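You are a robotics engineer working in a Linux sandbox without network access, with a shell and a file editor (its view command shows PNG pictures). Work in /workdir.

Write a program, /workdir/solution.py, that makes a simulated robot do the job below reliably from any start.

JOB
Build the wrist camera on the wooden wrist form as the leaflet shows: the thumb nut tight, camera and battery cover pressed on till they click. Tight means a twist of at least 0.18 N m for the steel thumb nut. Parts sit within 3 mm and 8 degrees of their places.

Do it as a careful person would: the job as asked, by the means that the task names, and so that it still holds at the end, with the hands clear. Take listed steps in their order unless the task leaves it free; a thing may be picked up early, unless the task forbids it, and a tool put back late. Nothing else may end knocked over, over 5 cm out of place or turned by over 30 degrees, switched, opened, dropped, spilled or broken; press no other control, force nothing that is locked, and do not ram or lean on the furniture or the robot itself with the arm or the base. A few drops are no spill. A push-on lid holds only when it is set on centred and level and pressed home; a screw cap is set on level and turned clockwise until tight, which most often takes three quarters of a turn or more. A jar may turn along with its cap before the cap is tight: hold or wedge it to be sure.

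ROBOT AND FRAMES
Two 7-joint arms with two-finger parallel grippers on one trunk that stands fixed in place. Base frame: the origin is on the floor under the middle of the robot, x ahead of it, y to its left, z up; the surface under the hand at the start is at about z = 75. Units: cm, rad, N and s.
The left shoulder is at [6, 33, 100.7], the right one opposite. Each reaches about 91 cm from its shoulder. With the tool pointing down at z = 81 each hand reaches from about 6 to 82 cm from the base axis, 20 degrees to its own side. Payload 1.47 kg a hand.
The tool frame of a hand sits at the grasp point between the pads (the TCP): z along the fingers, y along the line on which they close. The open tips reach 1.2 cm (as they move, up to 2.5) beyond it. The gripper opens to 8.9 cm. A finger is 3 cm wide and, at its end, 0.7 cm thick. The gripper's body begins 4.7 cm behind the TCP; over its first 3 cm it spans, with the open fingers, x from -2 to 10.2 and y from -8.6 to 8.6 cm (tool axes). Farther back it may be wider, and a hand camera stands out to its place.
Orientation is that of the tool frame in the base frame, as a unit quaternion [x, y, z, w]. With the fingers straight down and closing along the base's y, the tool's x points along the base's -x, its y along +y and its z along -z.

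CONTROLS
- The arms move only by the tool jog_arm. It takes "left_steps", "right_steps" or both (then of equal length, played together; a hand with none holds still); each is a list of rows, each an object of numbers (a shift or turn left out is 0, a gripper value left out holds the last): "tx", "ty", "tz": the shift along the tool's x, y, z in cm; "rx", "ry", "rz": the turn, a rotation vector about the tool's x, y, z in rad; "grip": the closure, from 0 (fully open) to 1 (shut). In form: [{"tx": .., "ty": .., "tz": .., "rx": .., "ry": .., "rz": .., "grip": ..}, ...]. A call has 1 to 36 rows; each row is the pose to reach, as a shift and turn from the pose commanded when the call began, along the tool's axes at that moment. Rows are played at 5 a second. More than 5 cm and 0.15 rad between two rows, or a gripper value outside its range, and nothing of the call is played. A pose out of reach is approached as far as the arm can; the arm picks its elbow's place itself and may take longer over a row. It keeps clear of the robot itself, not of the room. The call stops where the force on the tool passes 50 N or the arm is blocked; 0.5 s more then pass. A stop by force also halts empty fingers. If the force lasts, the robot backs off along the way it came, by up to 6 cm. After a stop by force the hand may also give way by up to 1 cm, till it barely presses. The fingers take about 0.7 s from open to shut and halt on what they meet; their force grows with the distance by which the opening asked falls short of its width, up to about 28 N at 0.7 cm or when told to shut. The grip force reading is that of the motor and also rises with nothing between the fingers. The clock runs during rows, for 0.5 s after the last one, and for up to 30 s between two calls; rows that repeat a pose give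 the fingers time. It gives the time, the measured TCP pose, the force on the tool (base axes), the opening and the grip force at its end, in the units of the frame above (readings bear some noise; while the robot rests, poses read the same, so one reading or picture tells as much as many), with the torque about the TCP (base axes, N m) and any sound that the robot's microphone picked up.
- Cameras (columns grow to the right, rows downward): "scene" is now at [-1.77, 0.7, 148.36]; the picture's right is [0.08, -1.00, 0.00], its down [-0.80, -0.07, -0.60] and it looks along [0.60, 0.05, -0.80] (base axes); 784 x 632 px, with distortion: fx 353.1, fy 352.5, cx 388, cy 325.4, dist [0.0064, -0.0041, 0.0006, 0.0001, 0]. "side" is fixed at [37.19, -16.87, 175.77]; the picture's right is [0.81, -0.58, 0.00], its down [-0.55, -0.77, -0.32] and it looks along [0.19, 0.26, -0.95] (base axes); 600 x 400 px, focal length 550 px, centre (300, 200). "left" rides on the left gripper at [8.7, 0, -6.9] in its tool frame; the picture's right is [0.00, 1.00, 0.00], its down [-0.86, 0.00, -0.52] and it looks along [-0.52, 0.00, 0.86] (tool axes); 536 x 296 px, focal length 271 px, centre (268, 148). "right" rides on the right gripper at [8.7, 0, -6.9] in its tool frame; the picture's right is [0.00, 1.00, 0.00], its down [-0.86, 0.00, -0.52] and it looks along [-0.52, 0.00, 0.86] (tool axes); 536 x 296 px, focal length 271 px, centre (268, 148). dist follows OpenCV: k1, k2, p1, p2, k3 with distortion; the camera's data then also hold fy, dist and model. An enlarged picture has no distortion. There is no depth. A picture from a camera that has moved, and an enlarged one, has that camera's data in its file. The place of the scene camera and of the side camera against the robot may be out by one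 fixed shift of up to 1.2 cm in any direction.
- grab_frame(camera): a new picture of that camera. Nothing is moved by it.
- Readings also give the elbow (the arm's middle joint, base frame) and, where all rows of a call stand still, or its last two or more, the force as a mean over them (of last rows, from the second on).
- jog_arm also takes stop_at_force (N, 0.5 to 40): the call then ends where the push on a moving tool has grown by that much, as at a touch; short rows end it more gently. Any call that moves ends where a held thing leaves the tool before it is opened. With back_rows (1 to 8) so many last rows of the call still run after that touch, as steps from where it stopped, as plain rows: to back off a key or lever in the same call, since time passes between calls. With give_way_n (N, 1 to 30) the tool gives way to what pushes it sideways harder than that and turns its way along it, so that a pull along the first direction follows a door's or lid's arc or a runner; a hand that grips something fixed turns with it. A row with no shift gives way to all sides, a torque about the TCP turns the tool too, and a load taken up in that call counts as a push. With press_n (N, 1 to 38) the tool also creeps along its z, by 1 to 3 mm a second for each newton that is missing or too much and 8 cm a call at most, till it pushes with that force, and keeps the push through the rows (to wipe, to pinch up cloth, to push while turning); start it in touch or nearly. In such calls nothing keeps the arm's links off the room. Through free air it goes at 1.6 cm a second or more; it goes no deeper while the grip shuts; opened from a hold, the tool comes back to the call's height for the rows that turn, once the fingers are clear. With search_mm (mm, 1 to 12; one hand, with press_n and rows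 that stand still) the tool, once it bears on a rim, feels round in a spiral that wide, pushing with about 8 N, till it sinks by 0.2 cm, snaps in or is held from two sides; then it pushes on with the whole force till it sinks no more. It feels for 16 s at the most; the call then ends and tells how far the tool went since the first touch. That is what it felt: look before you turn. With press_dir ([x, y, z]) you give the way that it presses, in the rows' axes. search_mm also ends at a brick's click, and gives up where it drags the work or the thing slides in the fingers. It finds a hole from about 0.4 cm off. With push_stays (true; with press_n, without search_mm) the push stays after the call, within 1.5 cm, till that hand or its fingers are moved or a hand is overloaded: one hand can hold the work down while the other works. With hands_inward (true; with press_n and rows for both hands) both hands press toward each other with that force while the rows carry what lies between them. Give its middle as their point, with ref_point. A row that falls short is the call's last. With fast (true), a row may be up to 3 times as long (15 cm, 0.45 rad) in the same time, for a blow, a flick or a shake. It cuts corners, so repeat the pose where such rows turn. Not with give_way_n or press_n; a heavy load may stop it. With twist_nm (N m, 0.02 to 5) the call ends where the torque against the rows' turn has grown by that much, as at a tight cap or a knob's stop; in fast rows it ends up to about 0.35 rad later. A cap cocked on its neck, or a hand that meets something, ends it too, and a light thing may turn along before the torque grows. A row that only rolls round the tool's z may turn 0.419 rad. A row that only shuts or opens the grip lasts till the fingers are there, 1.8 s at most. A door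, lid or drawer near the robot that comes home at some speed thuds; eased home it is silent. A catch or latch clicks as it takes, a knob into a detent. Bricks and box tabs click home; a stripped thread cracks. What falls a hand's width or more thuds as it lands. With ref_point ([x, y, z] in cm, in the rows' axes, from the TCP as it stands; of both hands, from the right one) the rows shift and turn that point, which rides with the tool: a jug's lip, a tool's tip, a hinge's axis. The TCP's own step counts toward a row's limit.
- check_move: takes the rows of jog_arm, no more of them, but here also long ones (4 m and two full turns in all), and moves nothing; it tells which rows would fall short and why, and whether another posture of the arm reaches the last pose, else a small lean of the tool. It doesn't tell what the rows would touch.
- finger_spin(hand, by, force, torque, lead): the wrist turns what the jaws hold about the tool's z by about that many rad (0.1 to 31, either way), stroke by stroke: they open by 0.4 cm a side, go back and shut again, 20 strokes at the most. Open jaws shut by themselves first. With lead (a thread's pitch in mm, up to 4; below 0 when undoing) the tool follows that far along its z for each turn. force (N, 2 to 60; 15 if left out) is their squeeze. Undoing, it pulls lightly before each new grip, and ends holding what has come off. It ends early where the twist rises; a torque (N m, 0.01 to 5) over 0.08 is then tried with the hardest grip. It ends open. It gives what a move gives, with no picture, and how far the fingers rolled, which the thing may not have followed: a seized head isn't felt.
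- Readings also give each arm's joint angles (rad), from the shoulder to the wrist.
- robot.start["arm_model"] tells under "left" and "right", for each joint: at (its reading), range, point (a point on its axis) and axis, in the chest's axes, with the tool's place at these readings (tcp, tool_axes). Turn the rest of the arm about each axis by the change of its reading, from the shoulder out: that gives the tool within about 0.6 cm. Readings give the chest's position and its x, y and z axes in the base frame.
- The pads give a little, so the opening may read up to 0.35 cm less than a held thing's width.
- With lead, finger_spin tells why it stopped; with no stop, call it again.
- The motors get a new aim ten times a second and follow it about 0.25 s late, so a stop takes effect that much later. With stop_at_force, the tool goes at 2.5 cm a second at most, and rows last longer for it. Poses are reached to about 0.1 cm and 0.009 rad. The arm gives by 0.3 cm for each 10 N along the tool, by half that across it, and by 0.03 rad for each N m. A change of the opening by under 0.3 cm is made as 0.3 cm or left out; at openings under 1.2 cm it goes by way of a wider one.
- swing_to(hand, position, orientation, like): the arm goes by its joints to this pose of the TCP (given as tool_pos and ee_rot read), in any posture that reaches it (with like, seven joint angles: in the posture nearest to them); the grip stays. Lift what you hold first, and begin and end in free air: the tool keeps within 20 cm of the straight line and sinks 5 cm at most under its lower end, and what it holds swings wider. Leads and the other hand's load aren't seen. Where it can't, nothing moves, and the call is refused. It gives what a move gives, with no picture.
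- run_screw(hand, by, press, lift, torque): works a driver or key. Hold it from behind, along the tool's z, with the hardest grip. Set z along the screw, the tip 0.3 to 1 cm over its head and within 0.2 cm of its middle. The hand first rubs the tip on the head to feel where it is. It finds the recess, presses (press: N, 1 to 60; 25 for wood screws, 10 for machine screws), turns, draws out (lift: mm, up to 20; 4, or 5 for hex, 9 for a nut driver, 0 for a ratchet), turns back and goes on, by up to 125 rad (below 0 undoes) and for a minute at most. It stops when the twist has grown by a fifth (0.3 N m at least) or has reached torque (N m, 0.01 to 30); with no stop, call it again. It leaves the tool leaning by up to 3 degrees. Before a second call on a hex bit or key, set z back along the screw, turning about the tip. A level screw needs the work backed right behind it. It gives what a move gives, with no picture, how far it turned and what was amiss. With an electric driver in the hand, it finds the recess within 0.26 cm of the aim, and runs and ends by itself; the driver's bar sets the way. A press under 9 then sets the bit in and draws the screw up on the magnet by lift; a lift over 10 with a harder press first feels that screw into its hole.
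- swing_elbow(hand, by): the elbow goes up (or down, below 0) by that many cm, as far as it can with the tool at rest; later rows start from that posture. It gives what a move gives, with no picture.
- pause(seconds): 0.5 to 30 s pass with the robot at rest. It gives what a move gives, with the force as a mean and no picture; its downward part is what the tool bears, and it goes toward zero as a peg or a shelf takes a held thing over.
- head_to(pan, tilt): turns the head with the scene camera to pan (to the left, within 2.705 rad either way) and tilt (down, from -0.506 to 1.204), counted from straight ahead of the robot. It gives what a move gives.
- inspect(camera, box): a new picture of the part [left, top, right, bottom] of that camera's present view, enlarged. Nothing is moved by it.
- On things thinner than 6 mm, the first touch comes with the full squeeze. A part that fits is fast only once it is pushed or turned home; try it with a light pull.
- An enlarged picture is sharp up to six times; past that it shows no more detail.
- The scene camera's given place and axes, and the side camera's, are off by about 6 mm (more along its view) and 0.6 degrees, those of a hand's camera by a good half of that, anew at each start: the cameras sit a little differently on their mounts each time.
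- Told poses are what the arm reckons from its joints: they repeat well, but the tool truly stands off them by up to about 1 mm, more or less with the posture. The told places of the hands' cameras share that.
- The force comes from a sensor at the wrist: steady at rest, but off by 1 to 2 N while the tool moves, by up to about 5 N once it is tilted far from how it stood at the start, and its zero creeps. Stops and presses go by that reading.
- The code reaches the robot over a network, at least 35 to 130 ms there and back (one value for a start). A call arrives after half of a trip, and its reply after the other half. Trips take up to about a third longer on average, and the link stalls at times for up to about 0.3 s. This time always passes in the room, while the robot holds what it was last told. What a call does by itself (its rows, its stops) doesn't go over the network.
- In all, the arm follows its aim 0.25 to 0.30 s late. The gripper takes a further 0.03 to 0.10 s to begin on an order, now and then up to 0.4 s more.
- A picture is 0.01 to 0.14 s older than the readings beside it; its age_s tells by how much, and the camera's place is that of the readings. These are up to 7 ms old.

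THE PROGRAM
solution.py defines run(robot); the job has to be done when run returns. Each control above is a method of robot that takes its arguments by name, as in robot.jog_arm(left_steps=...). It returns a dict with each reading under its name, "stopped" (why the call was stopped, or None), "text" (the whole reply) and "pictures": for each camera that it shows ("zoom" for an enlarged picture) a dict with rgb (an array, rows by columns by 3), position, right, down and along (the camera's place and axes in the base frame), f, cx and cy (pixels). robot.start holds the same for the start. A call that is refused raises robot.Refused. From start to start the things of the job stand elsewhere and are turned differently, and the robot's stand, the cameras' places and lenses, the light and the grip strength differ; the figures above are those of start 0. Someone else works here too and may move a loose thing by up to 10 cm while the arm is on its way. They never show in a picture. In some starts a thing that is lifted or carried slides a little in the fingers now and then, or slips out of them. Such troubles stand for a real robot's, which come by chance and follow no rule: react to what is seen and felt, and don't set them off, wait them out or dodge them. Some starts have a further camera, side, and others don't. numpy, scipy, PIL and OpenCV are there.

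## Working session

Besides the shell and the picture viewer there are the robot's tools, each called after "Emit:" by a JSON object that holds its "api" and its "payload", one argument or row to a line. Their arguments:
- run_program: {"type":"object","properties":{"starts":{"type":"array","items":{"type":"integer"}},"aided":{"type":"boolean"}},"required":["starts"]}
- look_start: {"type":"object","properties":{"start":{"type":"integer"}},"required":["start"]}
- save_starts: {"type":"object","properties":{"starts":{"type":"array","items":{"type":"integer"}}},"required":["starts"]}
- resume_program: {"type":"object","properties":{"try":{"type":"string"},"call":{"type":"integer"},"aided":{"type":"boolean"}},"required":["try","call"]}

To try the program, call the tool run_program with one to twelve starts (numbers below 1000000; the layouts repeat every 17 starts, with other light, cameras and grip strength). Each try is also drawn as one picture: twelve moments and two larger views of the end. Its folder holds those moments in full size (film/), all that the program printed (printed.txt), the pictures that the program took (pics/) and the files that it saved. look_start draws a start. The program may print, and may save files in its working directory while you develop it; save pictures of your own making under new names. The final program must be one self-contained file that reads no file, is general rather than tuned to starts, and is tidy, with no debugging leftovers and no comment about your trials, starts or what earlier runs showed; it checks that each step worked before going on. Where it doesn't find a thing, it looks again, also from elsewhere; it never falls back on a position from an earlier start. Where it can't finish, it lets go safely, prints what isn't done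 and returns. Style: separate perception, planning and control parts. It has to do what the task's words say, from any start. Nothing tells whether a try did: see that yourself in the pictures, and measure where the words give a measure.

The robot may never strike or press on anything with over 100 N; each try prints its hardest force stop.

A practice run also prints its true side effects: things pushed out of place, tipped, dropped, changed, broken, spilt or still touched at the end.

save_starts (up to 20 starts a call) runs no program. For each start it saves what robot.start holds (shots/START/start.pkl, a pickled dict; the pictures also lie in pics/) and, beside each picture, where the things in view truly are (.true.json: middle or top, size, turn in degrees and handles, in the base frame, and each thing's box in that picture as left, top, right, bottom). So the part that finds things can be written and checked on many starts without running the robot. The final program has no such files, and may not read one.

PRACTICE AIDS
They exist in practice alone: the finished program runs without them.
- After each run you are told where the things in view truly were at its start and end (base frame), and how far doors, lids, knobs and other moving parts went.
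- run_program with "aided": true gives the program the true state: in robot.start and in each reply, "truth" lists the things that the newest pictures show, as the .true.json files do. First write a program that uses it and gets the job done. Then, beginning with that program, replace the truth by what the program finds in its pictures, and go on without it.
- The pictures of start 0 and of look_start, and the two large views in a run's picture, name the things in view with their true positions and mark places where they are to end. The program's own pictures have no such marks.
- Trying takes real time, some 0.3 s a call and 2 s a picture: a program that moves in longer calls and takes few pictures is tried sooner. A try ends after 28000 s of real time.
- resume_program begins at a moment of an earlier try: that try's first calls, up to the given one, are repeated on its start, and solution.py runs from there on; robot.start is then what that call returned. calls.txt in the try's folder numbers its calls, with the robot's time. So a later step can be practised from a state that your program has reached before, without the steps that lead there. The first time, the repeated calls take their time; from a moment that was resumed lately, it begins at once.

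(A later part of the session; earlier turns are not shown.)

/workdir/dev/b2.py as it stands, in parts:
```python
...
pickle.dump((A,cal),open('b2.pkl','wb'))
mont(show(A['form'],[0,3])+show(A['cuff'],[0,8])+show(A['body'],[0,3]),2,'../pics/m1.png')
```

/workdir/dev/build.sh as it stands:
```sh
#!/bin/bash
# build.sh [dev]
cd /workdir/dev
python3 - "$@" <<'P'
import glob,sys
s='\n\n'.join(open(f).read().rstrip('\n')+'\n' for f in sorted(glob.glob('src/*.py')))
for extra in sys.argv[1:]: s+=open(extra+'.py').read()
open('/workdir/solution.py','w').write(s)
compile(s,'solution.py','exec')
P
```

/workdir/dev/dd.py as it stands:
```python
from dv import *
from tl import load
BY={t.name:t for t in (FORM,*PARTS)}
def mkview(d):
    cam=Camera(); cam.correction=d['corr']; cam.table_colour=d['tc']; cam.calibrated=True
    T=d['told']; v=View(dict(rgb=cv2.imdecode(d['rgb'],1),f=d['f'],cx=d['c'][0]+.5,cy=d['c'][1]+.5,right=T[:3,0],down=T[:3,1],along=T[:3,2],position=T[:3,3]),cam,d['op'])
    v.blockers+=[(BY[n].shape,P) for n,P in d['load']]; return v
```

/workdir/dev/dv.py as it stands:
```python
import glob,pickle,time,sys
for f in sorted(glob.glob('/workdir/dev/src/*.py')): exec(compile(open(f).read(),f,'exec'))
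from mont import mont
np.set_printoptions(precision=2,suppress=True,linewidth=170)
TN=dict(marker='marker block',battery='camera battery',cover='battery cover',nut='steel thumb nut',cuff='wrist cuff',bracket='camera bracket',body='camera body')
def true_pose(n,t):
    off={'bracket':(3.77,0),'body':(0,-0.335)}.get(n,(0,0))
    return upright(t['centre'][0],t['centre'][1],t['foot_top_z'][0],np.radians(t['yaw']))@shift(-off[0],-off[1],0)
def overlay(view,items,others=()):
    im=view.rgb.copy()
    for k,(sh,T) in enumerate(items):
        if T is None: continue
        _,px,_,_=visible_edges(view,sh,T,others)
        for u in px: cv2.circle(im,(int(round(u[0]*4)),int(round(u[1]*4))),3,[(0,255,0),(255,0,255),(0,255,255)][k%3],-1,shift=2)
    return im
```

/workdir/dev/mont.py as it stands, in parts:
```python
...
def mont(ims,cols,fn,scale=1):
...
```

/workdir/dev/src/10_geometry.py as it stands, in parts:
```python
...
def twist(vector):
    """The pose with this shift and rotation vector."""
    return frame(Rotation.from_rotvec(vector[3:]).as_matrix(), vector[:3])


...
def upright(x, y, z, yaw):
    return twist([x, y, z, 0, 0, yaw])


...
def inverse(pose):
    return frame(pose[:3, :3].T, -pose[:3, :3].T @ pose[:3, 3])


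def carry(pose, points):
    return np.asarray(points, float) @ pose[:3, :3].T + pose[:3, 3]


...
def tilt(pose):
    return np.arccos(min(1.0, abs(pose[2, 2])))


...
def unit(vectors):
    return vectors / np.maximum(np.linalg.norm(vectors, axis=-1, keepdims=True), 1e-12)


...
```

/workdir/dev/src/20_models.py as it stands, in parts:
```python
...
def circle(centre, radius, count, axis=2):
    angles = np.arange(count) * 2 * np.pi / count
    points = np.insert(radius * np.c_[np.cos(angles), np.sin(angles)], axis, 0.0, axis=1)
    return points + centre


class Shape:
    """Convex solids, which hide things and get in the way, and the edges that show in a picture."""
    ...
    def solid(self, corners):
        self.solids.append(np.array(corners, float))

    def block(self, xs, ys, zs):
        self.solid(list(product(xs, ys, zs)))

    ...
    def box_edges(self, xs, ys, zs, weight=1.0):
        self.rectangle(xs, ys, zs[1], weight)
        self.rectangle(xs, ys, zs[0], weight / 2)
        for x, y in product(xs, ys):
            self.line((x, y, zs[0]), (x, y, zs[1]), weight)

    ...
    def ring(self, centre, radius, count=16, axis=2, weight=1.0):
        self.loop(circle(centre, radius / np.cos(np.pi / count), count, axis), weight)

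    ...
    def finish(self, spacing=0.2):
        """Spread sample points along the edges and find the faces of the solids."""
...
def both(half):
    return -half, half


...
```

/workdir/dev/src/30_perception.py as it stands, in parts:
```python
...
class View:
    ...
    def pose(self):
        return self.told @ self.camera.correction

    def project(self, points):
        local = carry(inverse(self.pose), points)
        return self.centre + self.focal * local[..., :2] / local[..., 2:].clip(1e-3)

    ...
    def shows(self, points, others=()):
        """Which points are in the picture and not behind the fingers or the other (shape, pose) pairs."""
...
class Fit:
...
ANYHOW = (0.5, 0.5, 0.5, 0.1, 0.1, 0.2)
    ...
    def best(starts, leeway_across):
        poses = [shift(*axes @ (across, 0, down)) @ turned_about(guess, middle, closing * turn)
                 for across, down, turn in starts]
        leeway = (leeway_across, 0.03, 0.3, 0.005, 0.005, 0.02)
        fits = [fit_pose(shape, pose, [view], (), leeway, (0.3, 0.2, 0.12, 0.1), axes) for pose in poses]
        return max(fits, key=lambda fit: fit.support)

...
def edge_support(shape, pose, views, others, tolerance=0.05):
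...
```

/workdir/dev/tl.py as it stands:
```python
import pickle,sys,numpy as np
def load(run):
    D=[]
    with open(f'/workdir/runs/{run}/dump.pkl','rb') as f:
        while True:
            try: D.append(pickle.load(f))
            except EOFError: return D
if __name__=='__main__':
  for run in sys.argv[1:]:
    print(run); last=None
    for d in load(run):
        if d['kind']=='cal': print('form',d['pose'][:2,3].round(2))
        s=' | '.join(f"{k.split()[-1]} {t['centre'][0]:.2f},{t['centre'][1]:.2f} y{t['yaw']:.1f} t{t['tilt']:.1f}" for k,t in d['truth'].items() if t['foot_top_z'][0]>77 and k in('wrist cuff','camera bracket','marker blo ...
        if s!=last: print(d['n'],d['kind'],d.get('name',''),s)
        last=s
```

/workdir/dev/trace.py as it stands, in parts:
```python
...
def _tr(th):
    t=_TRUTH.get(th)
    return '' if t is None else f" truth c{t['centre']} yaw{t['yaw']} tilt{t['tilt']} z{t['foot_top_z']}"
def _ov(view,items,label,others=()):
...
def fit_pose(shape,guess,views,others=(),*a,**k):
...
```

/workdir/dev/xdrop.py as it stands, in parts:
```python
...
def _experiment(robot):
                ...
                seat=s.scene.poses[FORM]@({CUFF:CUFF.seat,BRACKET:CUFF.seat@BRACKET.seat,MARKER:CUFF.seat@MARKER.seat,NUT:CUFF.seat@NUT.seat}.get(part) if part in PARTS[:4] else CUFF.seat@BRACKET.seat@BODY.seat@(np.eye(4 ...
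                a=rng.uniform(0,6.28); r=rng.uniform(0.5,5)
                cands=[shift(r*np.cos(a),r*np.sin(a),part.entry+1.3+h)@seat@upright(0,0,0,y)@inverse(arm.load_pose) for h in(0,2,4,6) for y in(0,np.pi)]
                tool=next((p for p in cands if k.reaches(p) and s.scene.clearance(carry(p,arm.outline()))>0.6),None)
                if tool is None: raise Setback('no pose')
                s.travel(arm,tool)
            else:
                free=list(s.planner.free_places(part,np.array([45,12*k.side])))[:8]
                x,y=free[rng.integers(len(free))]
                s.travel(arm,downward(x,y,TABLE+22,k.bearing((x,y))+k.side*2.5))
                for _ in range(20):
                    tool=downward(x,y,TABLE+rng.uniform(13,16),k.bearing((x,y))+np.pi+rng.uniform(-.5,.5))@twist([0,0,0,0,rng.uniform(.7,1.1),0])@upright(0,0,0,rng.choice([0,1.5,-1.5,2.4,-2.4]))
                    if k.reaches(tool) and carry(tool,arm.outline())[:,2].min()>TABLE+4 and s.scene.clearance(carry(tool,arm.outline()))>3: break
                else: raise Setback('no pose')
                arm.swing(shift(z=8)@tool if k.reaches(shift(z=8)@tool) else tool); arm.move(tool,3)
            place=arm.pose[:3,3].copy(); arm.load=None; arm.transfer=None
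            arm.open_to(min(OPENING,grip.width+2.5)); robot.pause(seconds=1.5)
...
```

```bash
cd /workdir/dev; ls ../runs/021_start0 | grep -v "^ov_" ; ls ../runs/021_start0/film | head -30; ls ../runs/021_start0/pics | tail -4; grep -h "SAMPLE\|exp setback" ../runs/021_start*/log.txt | cut -c15-130
sed -i 's/x,y=free\[rng.integers(len(free))\]/x,y=free[rng.integers(len(free))] if free else (38,10*k.side)/' xdrop.py; ./build.sh trace xdrop mB
```

```text
calls.txt
dump.pkl
film
film.png
log.txt
pics
printed.txt
solution.py
00_0s.png
01_24s.png
02_40s.png
03_64s.png
04_84s.png
05_107s.png
06_129s.png
07_163s.png
08_196s.png
09_248s.png
10_298s.png
11_355s.png
265_zoom.json
265_zoom.png
267_zoom.json
267_zoom.png
exp setback the camera bracket is no longer where it was
SAMPLE A0 thumb nut 5  truth c[43.5, -13.3, 75.7] yaw-54.0 tilt180 z[75.0, 76.5]
exp setback the marker block slipped out of the fingers
SAMPLE A0 wrist cuff 5  truth c[40.4, 8.5, 76.9] yaw141.0 tilt112 z[72.5, 81.4]
exp setback the robot refused a move (it found no way there; nothing moved)
exp setback no pose
exp setback the robot refused a move (it found no way there; nothing moved)
exp setback the robot refused a move (it found no way there; nothing moved)
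exp setback the robot refused a move (it found no way there; nothing moved)
exp setback the robot refused a move (it found no way there; nothing moved)
exp setback the marker block slipped out of the fingers
exp setback the robot refused a move (it found no way there; nothing moved)
SAMPLE A0 battery 5  truth c[46.1, -13.8, 76.3] yaw41.0 tilt180 z[75.0, 77.7]
SAMPLE A0 camera bracket 5  truth c[34.6, -20.4, 75.8] yaw-44.0 tilt0 z[75.0, 76.7]
SAMPLE A0 marker block 5  truth c[44.4, 17.9, 77.2] yaw0.0 tilt90 z[75.0, 79.4]
exp setback the battery cover has moved
SAMPLE A0 thumb nut 5  truth c[36.4, 1.4, 75.7] yaw146.0 tilt0 z[75.0, 76.5]
SAMPLE A0 thumb nut 5  truth c[20.8, -9.1, 76.4] yaw173.0 tilt90 z[74.7, 78.1]
exp setback the battery slipped out of the fingers
SAMPLE A0 wrist cuff 5  truth c[40.8, -2.6, 77.2] yaw-82.0 tilt90 z[75.0, 79.4]
SAMPLE A0 camera body 5  truth c[45.8, -10.6, 77.0] yaw101.0 tilt90 z[75.0, 79.0]
SAMPLE A0 marker block 5  truth c[42.9, 18.1, 76.6] yaw0.0 tilt0 z[75.0, 78.2]
exp setback the robot refused a move (it found no way there; nothing moved)
SAMPLE A0 camera bracket 5  truth c[35.2, -20.6, 75.8] yaw-57.0 tilt0 z[75.0, 76.7]
SAMPLE A0 camera bracket 5  truth c[40.0, 6.5, 75.8] yaw143.0 tilt0 z[75.0, 76.7]
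SAMPLE A0 camera body 5  truth c[57.0, -11.7, 77.0] yaw164.0 tilt90 z[75.0, 79.0]
exp setback the robot refused a move (it found no way there; nothing moved)
SAMPLE A0 marker block 5  truth c[42.3, -5.7, 76.6] yaw154.0 tilt0 z[75.0, 78.2]
SAMPLE A0 thumb nut 5  truth c[43.3, -12.1, 75.7] yaw119.0 tilt0 z[75.0, 76.5]
SAMPLE A0 battery cover 5  truth c[46.1, 26.5, 75.8] yaw-116.0 tilt180 z[75.0, 76.6]
SAMPLE A0 battery 5  truth c[61.3, 19.2, 76.3] yaw98.0 tilt90 z[75.0, 77.6]
exp setback the wrist cuff slipped out of the fingers
exp setback the robot refused a move (it found no way there; nothing moved)
exp setback the robot refused a move (it found no way there; nothing moved)
SAMPLE A0 marker block 5  truth c[45.9, 24.2, 76.6] yaw59.0 tilt0 z[75.0, 78.2]
exp setback the camera body slipped out of the fingers
SAMPLE A0 battery cover 5  truth c[39.2, -4.0, 75.8] yaw-107.0 tilt180 z[75.0, 76.6]
exp setback the robot refused a move (it found no way there; nothing moved)
```

Emit:
{"api": "run_program", "payload": {
  "starts": [15,16,17,18,19,20,21,22],
  "aided": true
}}

```text
start 15: the program ran to its end; ended at 572 s after 434 calls; force stops 0; side effects: none; picture: runs/022_start15/film.png
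truly, at the start (base frame, cm): wrist cuff middle [44.2, -4.8, 79.4], turned -109.0 degrees; camera bracket middle [65.2, 27.1, 75.8], turned -5.0 degrees; marker block middle [60.6, 15.8, 76.6], turned 161.0 degrees; camera battery middle [74.7, -25.2, 76.3], turned -28.0 degrees; steel thumb nut middle [45.5, 17.7, 75.7], turned 76.0 degrees; camera body middle [68.7, -6.3, 76.7], turned -166.0 degrees; battery cover middle [59.7, -19.4, 75.8], turned -171.0 degrees
truly, at the end (base frame, cm): wrist cuff middle [58.6, 2.0, 81.6], turned 90.0 degrees; camera bracket middle [58.7, -1.7, 82.0], turned -89.0 degrees; marker block middle [58.6, 2.0, 83.3], turned 91.0 degrees; camera battery middle [58.7, -5.0, 84.6], turned 91.0 degrees; steel thumb nut middle [58.6, 2.0, 85.6], turned 22.0 degrees; camera body middle [58.4, -5.1, 83.4], turned -89.0 degrees; battery cover middle [71.4, -4.2, 75.8], turned 58.0 degrees; drive card middle [40.0, 57.3, 77.1], turned 0.0 degrees; cooler fan middle [28.5, 60.0, 75.6], turned -100.0 degrees; memory stick middle [40.0, 60.9, 77.4], turned -90.0 degrees; card holder middle [40.0, 63.5, 76.0], turned -90.0 degrees; black thumb nut middle [50.0, 58.5, 75.7], turned 90.0 degrees; heat sink middle [28.5, 70.0, 76.0], turned -84.0 degrees; charging box lid middle [62.5, -39.5, 76.7], turned 0.0 degrees; black thumb nut middle [55.5, 58.5, 75.7], turned 90.0 degrees

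start 16: the program ran to its end; ended at 432 s after 314 calls; force stops 0; side effects: none; picture: runs/022_start16/film.png
truly, at the start (base frame, cm): wrist cuff middle [73.8, -2.6, 79.4], turned 126.0 degrees; camera bracket middle [62.3, 23.0, 75.8], turned 178.0 degrees; marker block middle [48.0, 7.1, 76.6], turned 139.0 degrees; camera battery middle [40.7, -33.4, 76.3], turned -28.0 degrees; steel thumb nut middle [72.8, -10.1, 75.7], turned -158.0 degrees; camera body middle [62.6, -21.9, 76.7], turned 21.0 degrees; battery cover middle [53.3, -22.9, 75.8], turned -127.0 degrees; charging box lid middle [67.5, -44.5, 76.7], turned 0.0 degrees; drive card middle [45.0, 52.3, 77.1], turned 0.0 degrees
truly, at the end (base frame, cm): wrist cuff middle [63.5, -3.0, 81.6], turned 90.0 degrees; camera bracket middle [63.6, -6.7, 82.0], turned -90.0 degrees; marker block middle [63.5, -3.1, 83.3], turned -90.0 degrees; camera battery middle [66.6, -10.5, 84.9], turned 132.0 degrees; steel thumb nut middle [74.1, -5.0, 75.7], turned -166.0 degrees; camera body middle [61.2, -8.6, 84.6], turned -74.0 degrees; battery cover middle [47.0, -6.0, 75.8], turned 143.0 degrees; cooler fan middle [33.5, 55.0, 75.6], turned -100.0 degrees; drive card middle [45.0, 52.3, 77.1], turned 0.0 degrees; memory stick middle [45.0, 55.9, 77.4], turned -90.0 degrees; card holder middle [45.0, 58.5, 76.0], turned -90.0 degrees; heat sink middle [33.5, 65.0, 76.0], turned -84.0 degrees; black thumb nut middle [55.0, 53.5, 75.7], turned 90.0 degrees; black thumb nut middle [60.5, 53.5, 75.7], turned 90.0 degrees

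start 17: the program ran to its end; ended at 383 s after 280 calls; force stops 0; side effects: none; picture: runs/022_start17/film.png
truly, at the start (base frame, cm): wrist cuff middle [48.8, 1.7, 79.4], turned -91.0 degrees; camera bracket middle [43.7, 13.6, 75.8], turned 172.0 degrees; marker block middle [53.5, 31.6, 76.6], turned 98.0 degrees; camera battery middle [48.0, -6.7, 76.3], turned -105.0 degrees; steel thumb nut middle [69.3, -9.6, 75.7], turned -105.0 degrees; camera body middle [65.1, 14.2, 76.7], turned 159.0 degrees; battery cover middle [65.5, -28.0, 75.8], turned 135.0 degrees; charging box lid middle [62.5, -39.5, 76.7], turned 0.0 degrees
truly, at the end (base frame, cm): wrist cuff middle [58.8, -3.0, 81.1], turned -91.0 degrees; camera bracket middle [49.5, -1.3, 76.5], turned -70.0 degrees; marker block middle [54.4, 39.4, 76.6], turned 105.0 degrees; camera battery middle [45.1, -7.6, 76.3], turned -102.0 degrees; steel thumb nut middle [54.5, -12.8, 75.7], turned -6.0 degrees; camera body middle [67.2, 17.6, 76.7], turned 135.0 degrees; battery cover middle [41.5, -3.1, 75.8], turned -137.0 degrees; drive card middle [40.0, 57.3, 77.1], turned 0.0 degrees; cooler fan middle [28.5, 60.0, 75.6], turned -100.0 degrees; memory stick middle [40.0, 60.9, 77.4], turned -90.0 degrees; card holder middle [40.0, 63.5, 76.0], turned -90.0 degrees; black thumb nut middle [50.0, 58.5, 75.7], turned 90.0 degrees; heat sink middle [28.5, 70.0, 76.0], turned -84.0 degrees; charging box lid middle [62.5, -39.5, 76.7], turned 0.0 degrees; black thumb nut middle [55.5, 58.5, 75.7], turned 90.0 degrees

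start 18: the program ran to its end; ended at 531 s after 392 calls; force stops 0; side effects: none; picture: runs/022_start18/film.png
truly, at the start (base frame, cm): wrist cuff middle [40.0, 14.6, 79.4], turned -58.0 degrees; camera bracket middle [67.2, 31.0, 75.8], turned -96.0 degrees; marker block middle [50.3, 29.0, 76.6], turned -104.0 degrees; camera battery middle [65.0, 9.5, 76.3], turned 51.0 degrees; steel thumb nut middle [61.4, -15.4, 75.7], turned 74.0 degrees; camera body middle [39.9, -18.2, 76.7], turned -122.0 degrees; battery cover middle [50.8, -11.9, 75.8], turned -140.0 degrees; charging box lid middle [62.5, -39.5, 76.7], turned 0.0 degrees
truly, at the end (base frame, cm): wrist cuff middle [58.5, 2.0, 81.6], turned 91.0 degrees; camera bracket middle [58.7, -1.8, 82.0], turned -89.0 degrees; marker block middle [58.5, 2.0, 83.3], turned -88.0 degrees; camera battery middle [57.6, -4.5, 83.0], turned -111.0 degrees; steel thumb nut middle [58.5, 2.0, 85.6], turned -64.0 degrees; camera body middle [38.1, -24.9, 76.7], turned -119.0 degrees; battery cover middle [50.7, -18.8, 75.8], turned -162.0 degrees; drive card middle [40.0, 57.3, 77.1], turned 0.0 degrees; cooler fan middle [28.5, 60.0, 75.6], turned -100.0 degrees; memory stick middle [40.0, 60.9, 77.4], turned -90.0 degrees; card holder middle [40.0, 63.5, 76.0], turned -90.0 degrees; black thumb nut middle [50.0, 58.5, 75.7], turned 90.0 degrees; heat sink middle [28.5, 70.0, 76.0], turned -84.0 degrees; charging box lid middle [62.5, -39.5, 76.7], turned 0.0 degrees; black thumb nut middle [55.5, 58.5, 75.7], turned 90.0 degrees

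start 19: the program ran to its end; ended at 343 s after 243 calls; force stops 0; side effects: none; picture: runs/022_start19/film.png
truly, at the start (base frame, cm): wrist cuff middle [69.2, 22.0, 79.4], turned -29.0 degrees; camera bracket middle [74.5, 7.0, 75.8], turned -81.0 degrees; marker block middle [70.2, 37.4, 76.6], turned -148.0 degrees; camera battery middle [48.3, 19.7, 76.3], turned -65.0 degrees; steel thumb nut middle [51.3, -11.0, 75.7], turned -169.0 degrees; camera body middle [61.4, -8.4, 76.7], turned -118.0 degrees; battery cover middle [63.9, -23.9, 75.8], turned -44.0 degrees; cooler fan middle [33.5, 65.0, 75.6], turned -100.0 degrees; memory stick middle [45.0, 65.9, 77.4], turned -90.0 degrees; drive card middle [45.0, 62.3, 77.1], turned 0.0 degrees; heat sink middle [33.5, 75.0, 76.0], turned -84.0 degrees; card holder middle [45.0, 68.5, 76.0], turned -90.0 degrees; black thumb nut middle [55.0, 63.5, 75.7], turned 90.0 degrees; black thumb nut middle [60.5, 63.5, 75.7], turned 90.0 degrees; main board middle [36.5, 90.0, 77.5], turned -90.0 degrees; charging box lid middle [67.5, -34.5, 76.7], turned 0.0 degrees
truly, at the end (base frame, cm): wrist cuff middle [62.8, 10.1, 82.5], turned -87.0 degrees; camera bracket middle [70.0, -0.6, 79.3], turned 0.0 degrees; marker block middle [63.3, 43.8, 76.6], turned -140.0 degrees; camera battery middle [48.1, 13.7, 76.3], turned 4.0 degrees; steel thumb nut middle [51.3, -11.0, 75.7], turned -165.0 degrees; camera body middle [52.7, -16.0, 76.7], turned 145.0 degrees; battery cover middle [54.7, -3.2, 76.4], turned -150.0 degrees; drive card middle [45.0, 62.3, 77.1], turned 0.0 degrees; cooler fan middle [33.5, 65.0, 75.6], turned -100.0 degrees; memory stick middle [45.0, 65.9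, 77.4], turned -90.0 degrees; card holder middle [45.0, 68.5, 76.0], turned -90.0 degrees

start 20: the program ran to its end; ended at 492 s after 375 calls; force stops 0; side effects: none; picture: runs/022_start20/film.png
truly, at the start (base frame, cm): wrist cuff middle [71.9, 6.1, 79.4], turned -178.0 degrees; camera bracket middle [77.5, 22.8, 75.8], turned 39.0 degrees; marker block middle [65.2, 21.5, 76.6], turned -171.0 degrees; camera battery middle [51.3, -14.7, 76.3], turned 160.0 degrees; steel thumb nut middle [55.3, -4.0, 75.7], turned -117.0 degrees; camera body middle [75.9, -11.7, 76.7], turned -108.0 degrees; battery cover middle [70.7, -24.6, 75.8], turned -146.0 degrees
truly, at the end (base frame, cm): wrist cuff middle [63.5, -2.9, 81.6], turned -90.0 degrees; camera bracket middle [63.4, -6.6, 82.0], turned -90.0 degrees; marker block middle [63.5, -3.0, 83.3], turned -90.0 degrees; camera battery middle [61.5, -8.3, 84.2], turned -87.0 degrees; steel thumb nut middle [58.9, -3.4, 81.3], turned -165.0 degrees; camera body middle [60.7, -11.8, 84.6], turned -90.0 degrees; battery cover middle [41.9, -7.8, 75.8], turned 108.0 degrees; cooler fan middle [33.5, 55.0, 75.6], turned -100.0 degrees; drive card middle [45.0, 52.3, 77.1], turned 0.0 degrees; memory stick middle [45.0, 55.9, 77.4], turned -90.0 degrees; card holder middle [45.0, 58.5, 76.0], turned -90.0 degrees; heat sink middle [33.5, 65.0, 76.0], turned -84.0 degrees; black thumb nut middle [55.0, 53.5, 75.7], turned 90.0 degrees; black thumb nut middle [60.5, 53.5, 75.7], turned 90.0 degrees
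Setback: the marker block slipped out of the fingers.

start 21: the program ran to its end; ended at 544 s after 417 calls; force stops 0; side effects: none; picture: runs/022_start21/film.png
truly, at the start (base frame, cm): wrist cuff middle [51.1, -0.5, 79.4], turned -153.0 degrees; camera bracket middle [68.8, 13.7, 75.8], turned -91.0 degrees; marker block middle [59.1, 11.7, 76.6], turned -50.0 degrees; camera battery middle [44.1, -28.7, 76.3], turned -122.0 degrees; steel thumb nut middle [66.0, -32.1, 75.7], turned -49.0 degrees; camera body middle [63.0, 1.2, 76.7], turned 138.0 degrees; battery cover middle [43.9, -15.4, 75.8], turned -81.0 degrees; drive card middle [45.0, 47.3, 77.1], turned 0.0 degrees
truly, at the end (base frame, cm): wrist cuff middle [63.6, -8.0, 81.6], turned 91.0 degrees; camera bracket middle [63.5, -11.7, 82.0], turned -92.0 degrees; marker block middle [63.6, -8.0, 83.3], turned -91.0 degrees; camera battery middle [52.4, -21.0, 76.3], turned 24.0 degrees; steel thumb nut middle [63.6, -8.0, 85.6], turned -159.0 degrees; camera body middle [63.0, -15.1, 83.4], turned -92.0 degrees; battery cover middle [76.6, -14.7, 75.8], turned 37.0 degrees; cooler fan middle [33.5, 50.0, 75.6], turned -100.0 degrees; drive card middle [45.0, 47.3, 77.1], turned 0.0 degrees; memory stick middle [45.0, 50.9, 77.4], turned -90.0 degrees; card holder middle [45.0, 53.5, 76.0], turned -90.0 degrees; heat sink middle [33.5, 60.0, 76.0], turned -84.0 degrees; black thumb nut middle [55.0, 48.5, 75.7], turned 90.0 degrees; black thumb nut middle [60.5, 48.5, 75.7], turned 90.0 degrees

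start 22: the program ran to its end; ended at 379 s after 301 calls; force stops 0; side effects: none; picture: runs/022_start22/film.png
truly, at the start (base frame, cm): wrist cuff middle [59.2, 27.1, 79.4], turned -73.0 degrees; camera bracket middle [49.1, 14.8, 75.8], turned -137.0 degrees; marker block middle [74.3, 35.1, 76.6], turned 129.0 degrees; camera battery middle [61.5, 19.0, 76.3], turned 100.0 degrees; steel thumb nut middle [47.6, 2.6, 75.7], turned 28.0 degrees; camera body middle [49.7, -22.5, 76.7], turned 168.0 degrees; battery cover middle [59.5, -22.8, 75.8], turned 14.0 degrees; drive card middle [45.0, 62.3, 77.1], turned 0.0 degrees; charging box lid middle [67.5, -34.5, 76.7], turned 0.0 degrees; leaflet middle [85.0, -2.3, 88.3], turned -106.0 degrees; memory stick middle [45.0, 65.9, 77.4], turned -90.0 degrees; black thumb nut middle [55.0, 63.5, 75.7], turned 90.0 degrees
truly, at the end (base frame, cm): wrist cuff middle [63.5, 7.1, 81.6], turned -90.0 degrees; camera bracket middle [63.5, 3.2, 82.0], turned -89.0 degrees; marker block middle [66.4, 30.7, 76.6], turned 106.0 degrees; camera battery middle [50.6, 16.3, 76.3], turned 52.0 degrees; steel thumb nut middle [63.6, 5.4, 82.4], turned -123.0 degrees; camera body middle [64.7, 2.0, 84.6], turned -88.0 degrees; battery cover middle [53.1, -1.5, 75.8], turned -37.0 degrees; drive card middle [45.0, 62.3, 77.1], turned 0.0 degrees; cooler fan middle [33.5, 65.0, 75.6], turned -100.0 degrees; memory stick middle [45.0, 65.9, 77.4], turned -90.0 degrees
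```

```bash
cd /workdir/dev; cat ../runs/021_start0/pics/267_zoom.json | head -c 600; cat mont.py; cat > ds.py <<'E'
from dd import *
def samples(pattern='02[12]_start*'):
    out=[]
    for r in sorted(glob.glob('/workdir/runs/'+pattern)):
        for d in load(r.split('/')[-1]):
            if d['kind']=='drop': d['run']=r.split('/')[-1]; out.append(d)
    return out
E
python3 - <<'E'
from ds import *
S=samples('021*'); ims=[]
for i,d in enumerate(S):
    t=d['truth'][d['name']]
    if t['tilt']>5:
        n=len(d['views'])//2
        for j in (0,2):
            im=mkview(d['views'][n+j]).rgb[:,100:436].copy(); cv2.putText(im,f"{i} {d['name'].split()[-1]} {t['tilt']}",(4,14),0,.5,(255,255,0),1); ims.append(im)
print(len(ims),ims[0].shape)
while len(ims)%6: ims.append(0*ims[0])
im=np.vstack([np.hstack(ims[k:k+6]) for k in range(0,len(ims),6)])
cv2.imwrite('../pics/m1.png',im[...,::-1])
E
```

```text
{"position": [57.07, 27.0, 85.89], "right": [1.0, -0.0052, -0.0003], "down": [-0.0043, -0.8548, 0.519], "along": [-0.0029, -0.519, -0.8548], "f": 385.6, "cx": 264.4, "cy": 85.6, "age_s": 0.053}import pickle,cv2,numpy as np,sys
def mont(ims,cols,fn,scale=1):
    ims=[np.ascontiguousarray(i) for i in ims]
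    h=max(i.shape[0] for i in ims); w=max(i.shape[1] for i in ims)
    ims=[cv2.copyMakeBorder(i,0,h-i.shape[0],0,w-i.shape[1],0) for i in ims]
    while len(ims)%cols: ims.append(np.zeros_like(ims[0]))
    m=np.vstack([np.hstack(ims[i:i+cols]) for i in range(0,len(ims),cols)])
    if scale!=1: m=cv2.resize(m,None,fx=scale,fy=scale,interpolation=cv2.INTER_AREA if scale<1 else cv2.INTER_CUBIC)
    cv2.imwrite(fn,m[...,::-1])
22 (296, 336, 3)
```

View /workdir/pics/m1.png

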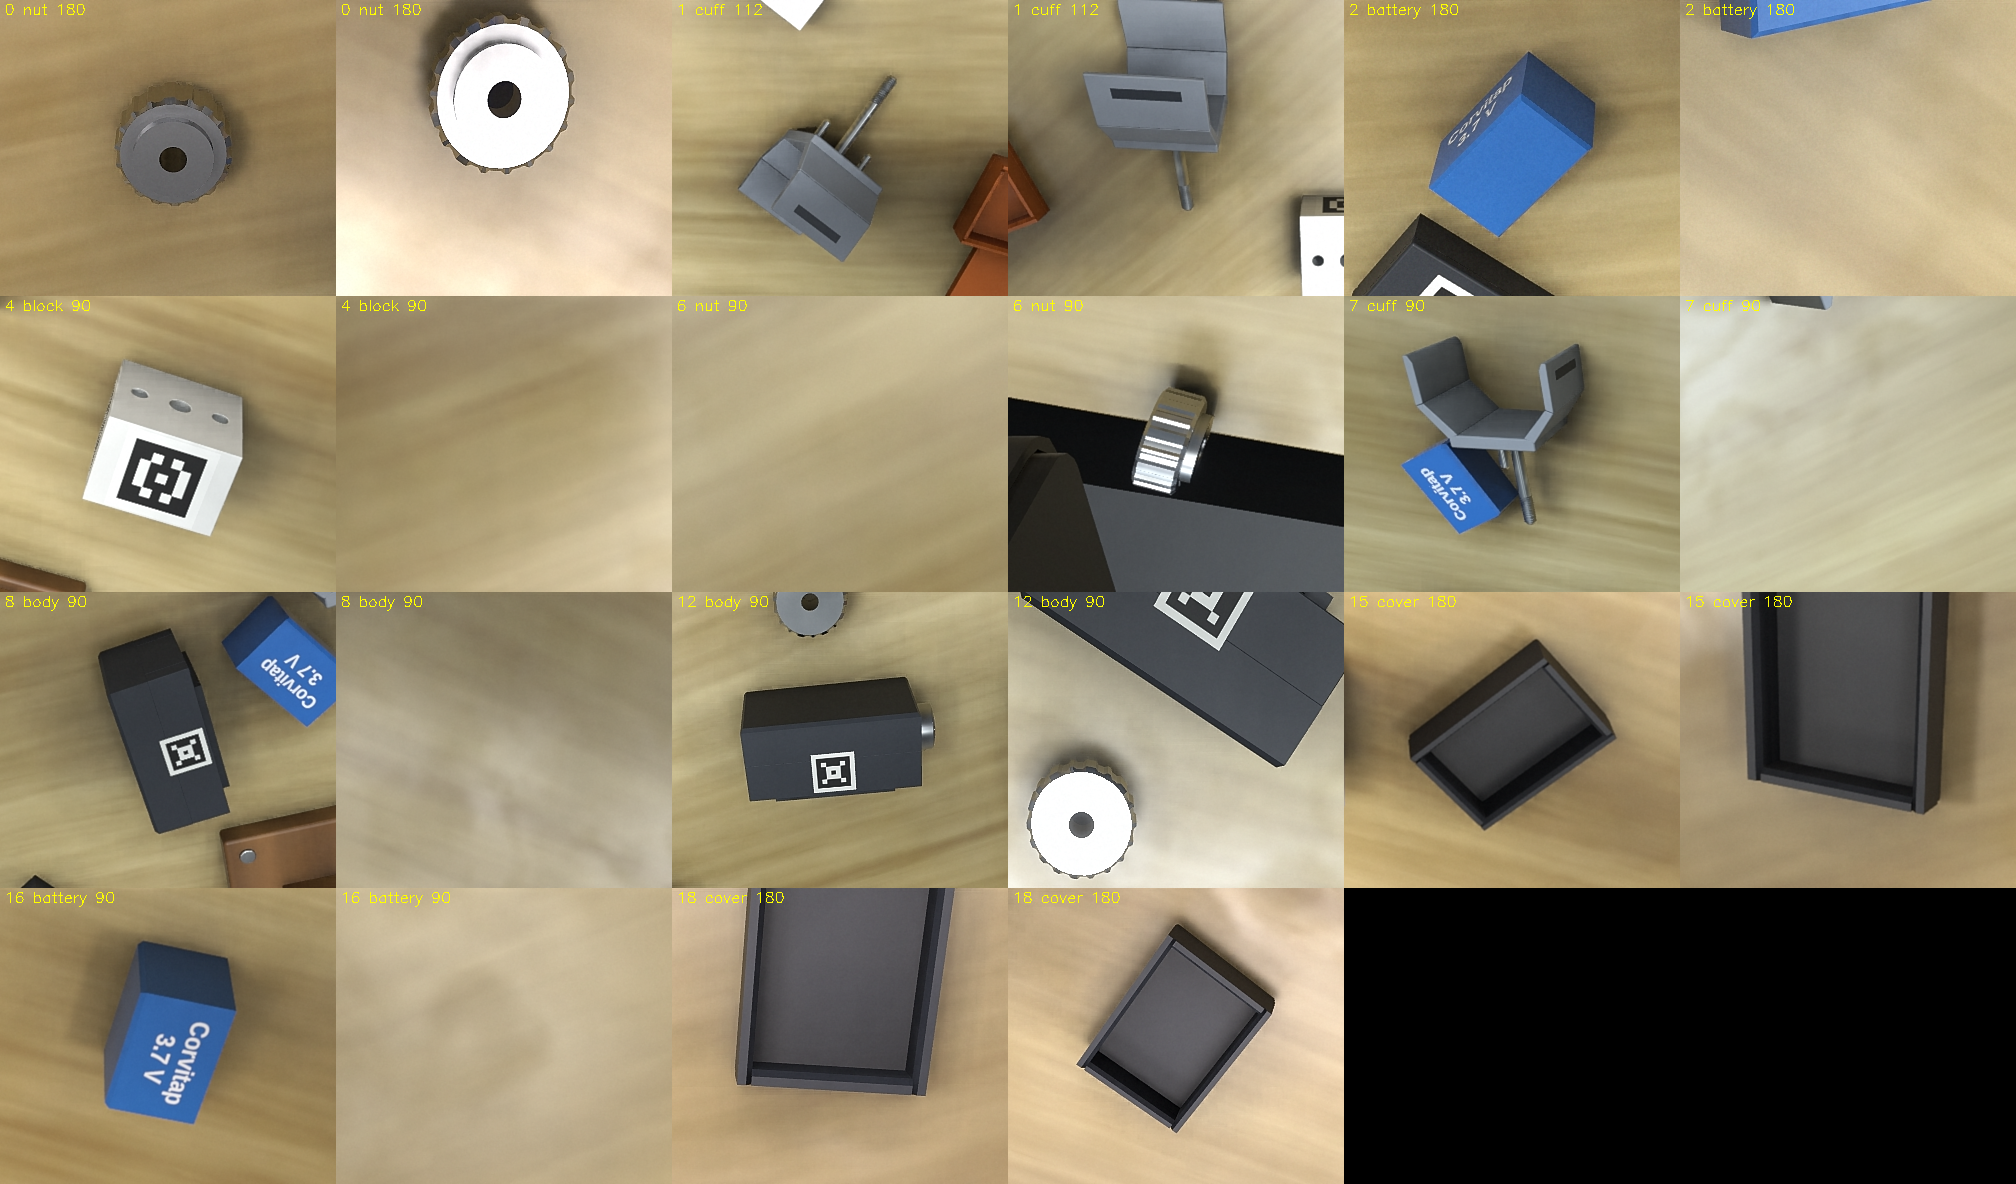

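```bash
cd /workdir/dev; grep -h "SAMPLE" ../runs/022_start*/log.txt | cut -c22-130; cat > rect.py <<'E'
from ds import *
def rectify(v,T,o,u,w,su,sw,px=60):
    U,W=np.meshgrid(np.arange(-su,su,1/px),np.arange(sw,-sw,-1/px))
    P=np.array(o)+U[...,None]*np.array(u)+W[...,None]*np.array(w)
    return cv2.remap(v.rgb,v.project(carry(T,P)).astype(np.float32),None,cv2.INTER_CUBIC)
E
python3 - <<'E'
from rect import *
ims=[]
for run in ('020_start6','020_start5','020_start3','020_start9','020_start10','020_start12'):
    D=[d for d in load(run) if d['kind']=='inspect' and d['name']=='marker block']
    d=D[0]; T=d['pose']; best=[]
    for vd in d['views']:
        v=mkview(vd); e=carry(inverse(T),v.pose[:3,3])
        for n in ((1,0,0),(-1,0,0),(0,1,0),(0,-1,0)):
            n=np.array(n); best.append((unit(e-n*2.2-(0,0,1.6))@n,n,v))
    _,n,v=max(best,key=lambda b:b[0])
    im=rectify(v,T,n*2.2+(0,0,1.6),np.cross((0,0,1),n),(0,0,1),2.6,2.0); cv2.putText(im,run+str(n),(4,14),0,.5,(255,0,0),1); ims.append(im)
    ims.append(rectify(v,T,(0,0,3.2),(1,0,0),(0,1,0),2.6,2.4,50))
mont(ims,6,'../pics/m1.png')
E
```

```text
B6 battery cover 5  truth c[71.4, -4.2, 75.8] yaw58.0 tilt0 z[75.0, 76.6]
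B3 camera body 5  truth c[60.9, -9.7, 84.6] yaw-91.0 tilt0 z[82.9, 86.4]
B3 battery 5  truth c[66.6, -10.5, 84.9] yaw132.0 tilt81 z[82.4, 87.4]
B3 battery cover 5  truth c[47.0, -6.0, 75.8] yaw143.0 tilt0 z[75.0, 76.6]
B0 wrist cuff 5  truth c[58.8, -3.1, 81.1] yaw-91.0 tilt58 z[76.2, 85.9]
B0 camera bracket 5  truth c[49.4, -1.3, 76.5] yaw-70.0 tilt12 z[74.7, 78.4]
B0 thumb nut 5  truth c[54.5, -12.8, 75.7] yaw-6.0 tilt0 z[75.0, 76.5]
B0 camera body 5  truth c[67.2, 17.6, 76.7] yaw135.0 tilt180 z[75.0, 78.5]
B0 battery cover 5  truth c[41.5, -3.1, 75.8] yaw-137.0 tilt0 z[75.0, 76.6]
B4 battery 5  truth c[57.6, -4.5, 83.0] yaw-115.0 tilt90 z[81.7, 84.3]
B4 battery cover 5  truth c[50.7, -18.8, 75.8] yaw-162.0 tilt180 z[75.0, 76.6]
B0 wrist cuff 5  truth c[63.5, 7.9, 83.0] yaw-92.0 tilt23 z[77.7, 88.4]
B0 camera bracket 5  truth c[70.0, -0.6, 79.3] yaw0.0 tilt39 z[75.0, 83.6]
B0 camera body 5  truth c[52.7, -16.0, 76.7] yaw145.0 tilt0 z[75.0, 78.5]
B0 battery cover 5  truth c[54.7, -3.2, 76.4] yaw-150.0 tilt162 z[75.0, 77.8]
B3 thumb nut 5  truth c[58.9, -3.4, 81.3] yaw-165.0 tilt180 z[80.6, 82.1]
B3 camera body 5  truth c[60.7, -11.8, 84.6] yaw-90.0 tilt0 z[82.9, 86.4]
B3 battery 5  truth c[61.5, -8.3, 84.2] yaw-87.0 tilt0 z[82.9, 85.6]
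B3 battery cover 5  truth c[41.9, -7.8, 75.8] yaw108.0 tilt0 z[75.0, 76.6]
B5 battery cover 5  truth c[76.6, -14.7, 75.8] yaw37.0 tilt180 z[75.0, 76.6]
B2 thumb nut 5  truth c[63.6, 5.4, 82.4] yaw-122.0 tilt180 z[81.7, 83.2]
B2 camera body 5  truth c[64.7, 2.0, 84.6] yaw-88.0 tilt0 z[82.9, 86.4]
B2 battery cover 5  truth c[53.1, -1.5, 75.8] yaw-37.0 tilt180 z[75.0, 76.6]
```

View /workdir/pics/m1.png

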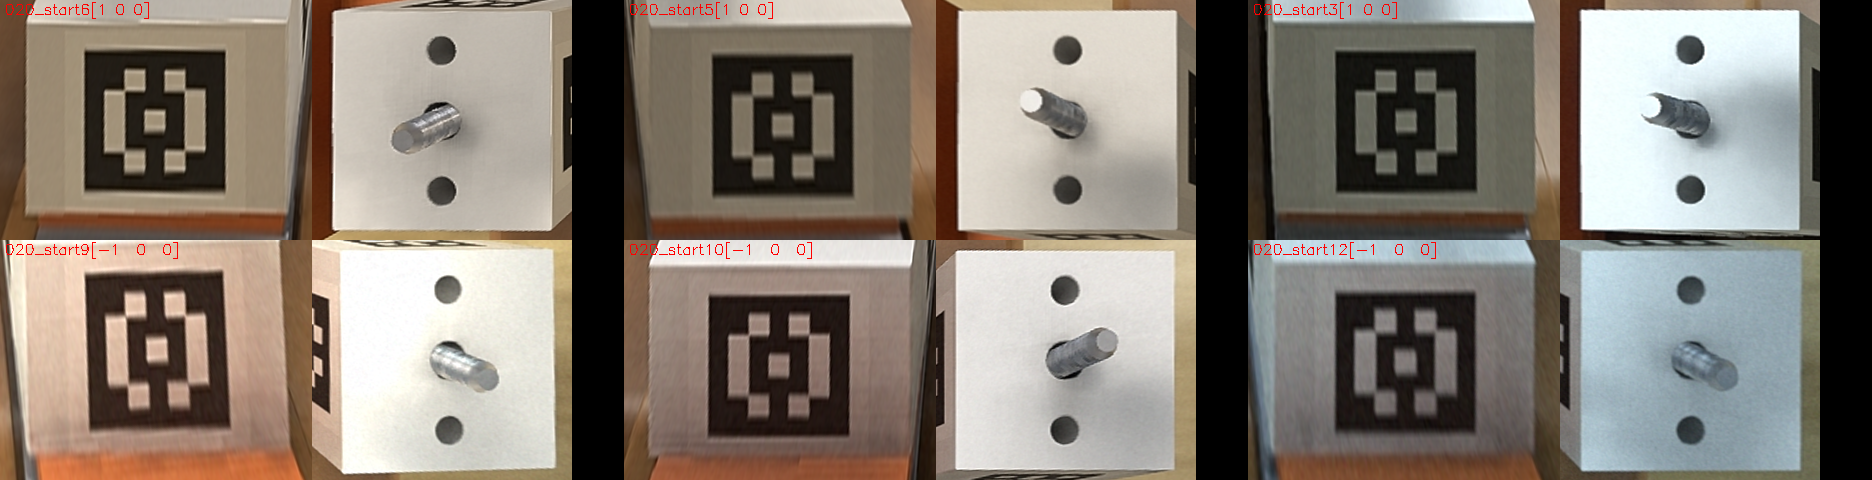

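```bash
cd /workdir/dev
python3 - <<'E'
from rect import *
S=samples()
for i,d in enumerate(S):
    t=d['truth'][d['name']]; print(i,d['run'][4:],d['name'].split()[-1],t['tilt'],end='; ')
def vs(d):
    V=[mkview(v) for v in d['views']]; n=len(V)//2; c=np.array([d['truth'][d['name']]['centre']])
    return V[:n],[v for v in V[n:] if v.shows(c)[0]]
from scipy.optimize import minimize
def opt(make,p0,d,T0):
    V=vs(d)[1]; T=T0
    for it in range(3):
        T=fit_pose(make(p0),T,V,(),ANYHOW).pose
        for k in range(len(p0)):
            c=[]
            for dv in np.arange(-.2,.21,.02):
                p=list(p0); p[k]+=dv; c.append((edge_support(make(p),T,V,(),0.03)[0],p))
            p0=max(c,key=lambda a:a[0])[1]
    print(d['name'],len(V),np.round(p0,2),edge_support(make(p0),T,V,()),T[:3,3],np.degrees(tilt(T))); return make(p0),T,V
def nut(p):
    s=Shape(); rc,hc,R=p
    s.solid(np.r_[circle((0,0,hc),1.3,16),circle((0,0,1.5),1.27,16)]); s.solid(np.r_[circle((0,0,0),rc*.97,16),circle((0,0,hc),rc*.97,16)])
    s.ring((0,0,0),.33,16); s.ring((0,0,0),rc,32); s.ring((0,0,hc),R,40); return s.finish()
def cover(p):
    s=Shape(); x,y,h=p
    s.block(both(1.99),both(2.79),(h,1.56)); s.box_edges(both(1.99),both(2.79),(0,1.56))
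    for k in(-1,1): s.block((k*x,k*1.99),both(2.79),(0,h)); s.block(both(1.99),(k*y,k*2.79),(0,h))
    s.box_edges(both(x),both(y),(0,h)); return s.finish()
ims=[]
flip=twist([0,0,0,np.pi,0,0])
for d in S:
    t=d['truth'][d['name']]
    if t['tilt']==180 and d['name'] in('thumb nut','battery cover') and len(vs(d)[1])>2 and len(ims)<12:
        c=t['centre']; 
        if d['name']=='thumb nut': r=opt(nut,[1.0,.4,1.3],d,upright(c[0],c[1],t['foot_top_z'][1],0)@flip)
        else: r=opt(cover,[1.69,2.49,1.3],d,upright(c[0],c[1],t['foot_top_z'][1],np.radians(t['yaw']))@flip)
        ims+=[overlay(v,[r[:2]]) for v in r[2][:2]]
mont(ims,4,'../pics/m1.png',.9)
E
```

```text
0 start0 nut 180; 1 start0 cuff 112; 2 start13 battery 180; 3 start13 bracket 0; 4 start13 block 90; 5 start13 nut 0; 6 start14 nut 90; 7 start14 cuff 90; 8 start14 body 90; 9 start14 block 0; 10 start14 bracket 0; 11 start2 bracket 0; 12 start2 body 90; 13 start2 block 0; 14 start2 nut 0; 15 start2 cover 180; 16 start2 battery 90; 17 start7 block 0; 18 start7 cover 180; 19 start15 cover 0; 20 start16 body 0; 21 start16 battery 81; 22 start16 cover 0; 23 start17 cuff 58; 24 start17 bracket 12; 25 start17 nut 0; 26 start17 body 180; 27 start17 cover 0; 28 start18 battery 90; 29 start18 cover 180; 30 start19 cuff 23; 31 start19 bracket 39; 32 start19 body 0; 33 start19 cover 162; 34 start20 nut 180; 35 start20 body 0; 36 start20 battery 0; 37 start20 cover 0; 38 start21 cover 180; 39 start22 nut 180; 40 start22 body 0; 41 start22 cover 180; thumb nut 5 [1.   0.32 1.3 ] (np.float64(0.7369847603491291), np.float64(4.935927202754337)) [ 43.63 -13.22  76.31] 2.6079893727386545
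battery cover 4 [1.69 2.51 1.26] (np.float64(0.8478053827662665), np.float64(1.9020921321130289)) [46.07 26.46 76.48] 1.485604259916146
battery cover 5 [1.71 2.51 1.24] (np.float64(0.8649308815892697), np.float64(2.638738147741408)) [39.28 -3.97 76.48] 0.6813484301623256Traceback (most recent call last):
  File "<stdin>", line 35, in <module>
  File "<stdin>", line 16, in opt
  File "<stdin>", line 27, in cover
  File "/workdir/dev/src/20_models.py", line 59, in finish
    self.faces = [np.unique(ConvexHull(s).equations.round(6), axis=0) for s in self.solids]
                            ~~~~~~~~~~^^^
  File "scipy/spatial/_qhull.pyx", line 2492, in scipy.spatial._qhull.ConvexHull.__init__
  File "scipy/spatial/_qhull.pyx", line 356, in scipy.spatial._qhull._Qhull.__init__
scipy.spatial._qhull.QhullError: QH6154 Qhull precision error: Initial simplex is flat (facet 3 is coplanar with the interior point)

While executing:  | qhull i Qt
Options selected for Qhull 2020.2.r 2020/08/31:
  run-id 1994405416  incidence  Qtriangulate  _pre-merge  _zero-centrum
  _max-width 5.6  Error-roundoff 3.9e-15  _one-merge 2.7e-14
  _near-inside 1.4e-13  Visible-distance 7.7e-15  U-max-coplanar 7.7e-15
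  Width-outside 1.5e-14  _wide-facet 4.6e-14  _maxoutside 3.1e-14

The input to qhull appears to be less than 3 dimensional, or a
computation has overflowed.

Qhull could not construct a clearly convex simplex from points:
- p1(v4):    -2  -2.8   1.5
- p2(v3):    -2   2.8     0
- p0(v2):    -2  -2.8     0
- p4(v1):    -2  -2.8     0

The center point is coplanar with a facet, or a vertex is coplanar
with a neighboring facet.  The maximum round off error for
computing distances is 3.9e-15.  The center point, facets and distances
to the center point are as follows:

center point    -1.99   -1.395     0.37

facet p2 p0 p4 distance= -0.37
facet p1 p0 p4 distance= -1.4
facet p1 p2 p4 distance= 2.5e-32
facet p1 p2 p0 distance= -2.2e-16

These points either have a maximum or minimum x-coordinate, or
they maximize the determinant for k coordinates.  Trial points
are first selected from points that maximize a coordinate.

The min and max coordinates for each dimension are:
  0:     -1.99  -2.225e-308  difference= 1.99
  1:     -2.79      2.79  difference= 5.58
  2:         0      1.48  difference= 1.48

If the input should be full dimensional, you have several options that
may determine an initial simplex:
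  - use 'QJ'  to joggle the input and make it full dimensional
  - use 'QbB' to scale the points to the unit cube
  - use 'QR0' to randomly rotate the input for different maximum points
  - use 'Qs'  to search all points for the initial simplex
  - use 'En'  to specify a maximum roundoff error less than 3.9e-15.
  - trace execution with 'T3' to see the determinant for each point.

If the input is lower dimensional:
  - use 'QJ' to joggle the input and make it full dimensional
  - use 'Qbk:0Bk:0' to delete coordinate k from the input.  You should
    pick the coordinate with the least range.  The hull will have the
    correct topology.
  - determine the flat containing the points, rotate the points
    into a coordinate plane, and delete the other coordinates.
  - add one or more points to make the input full dimensional.
```

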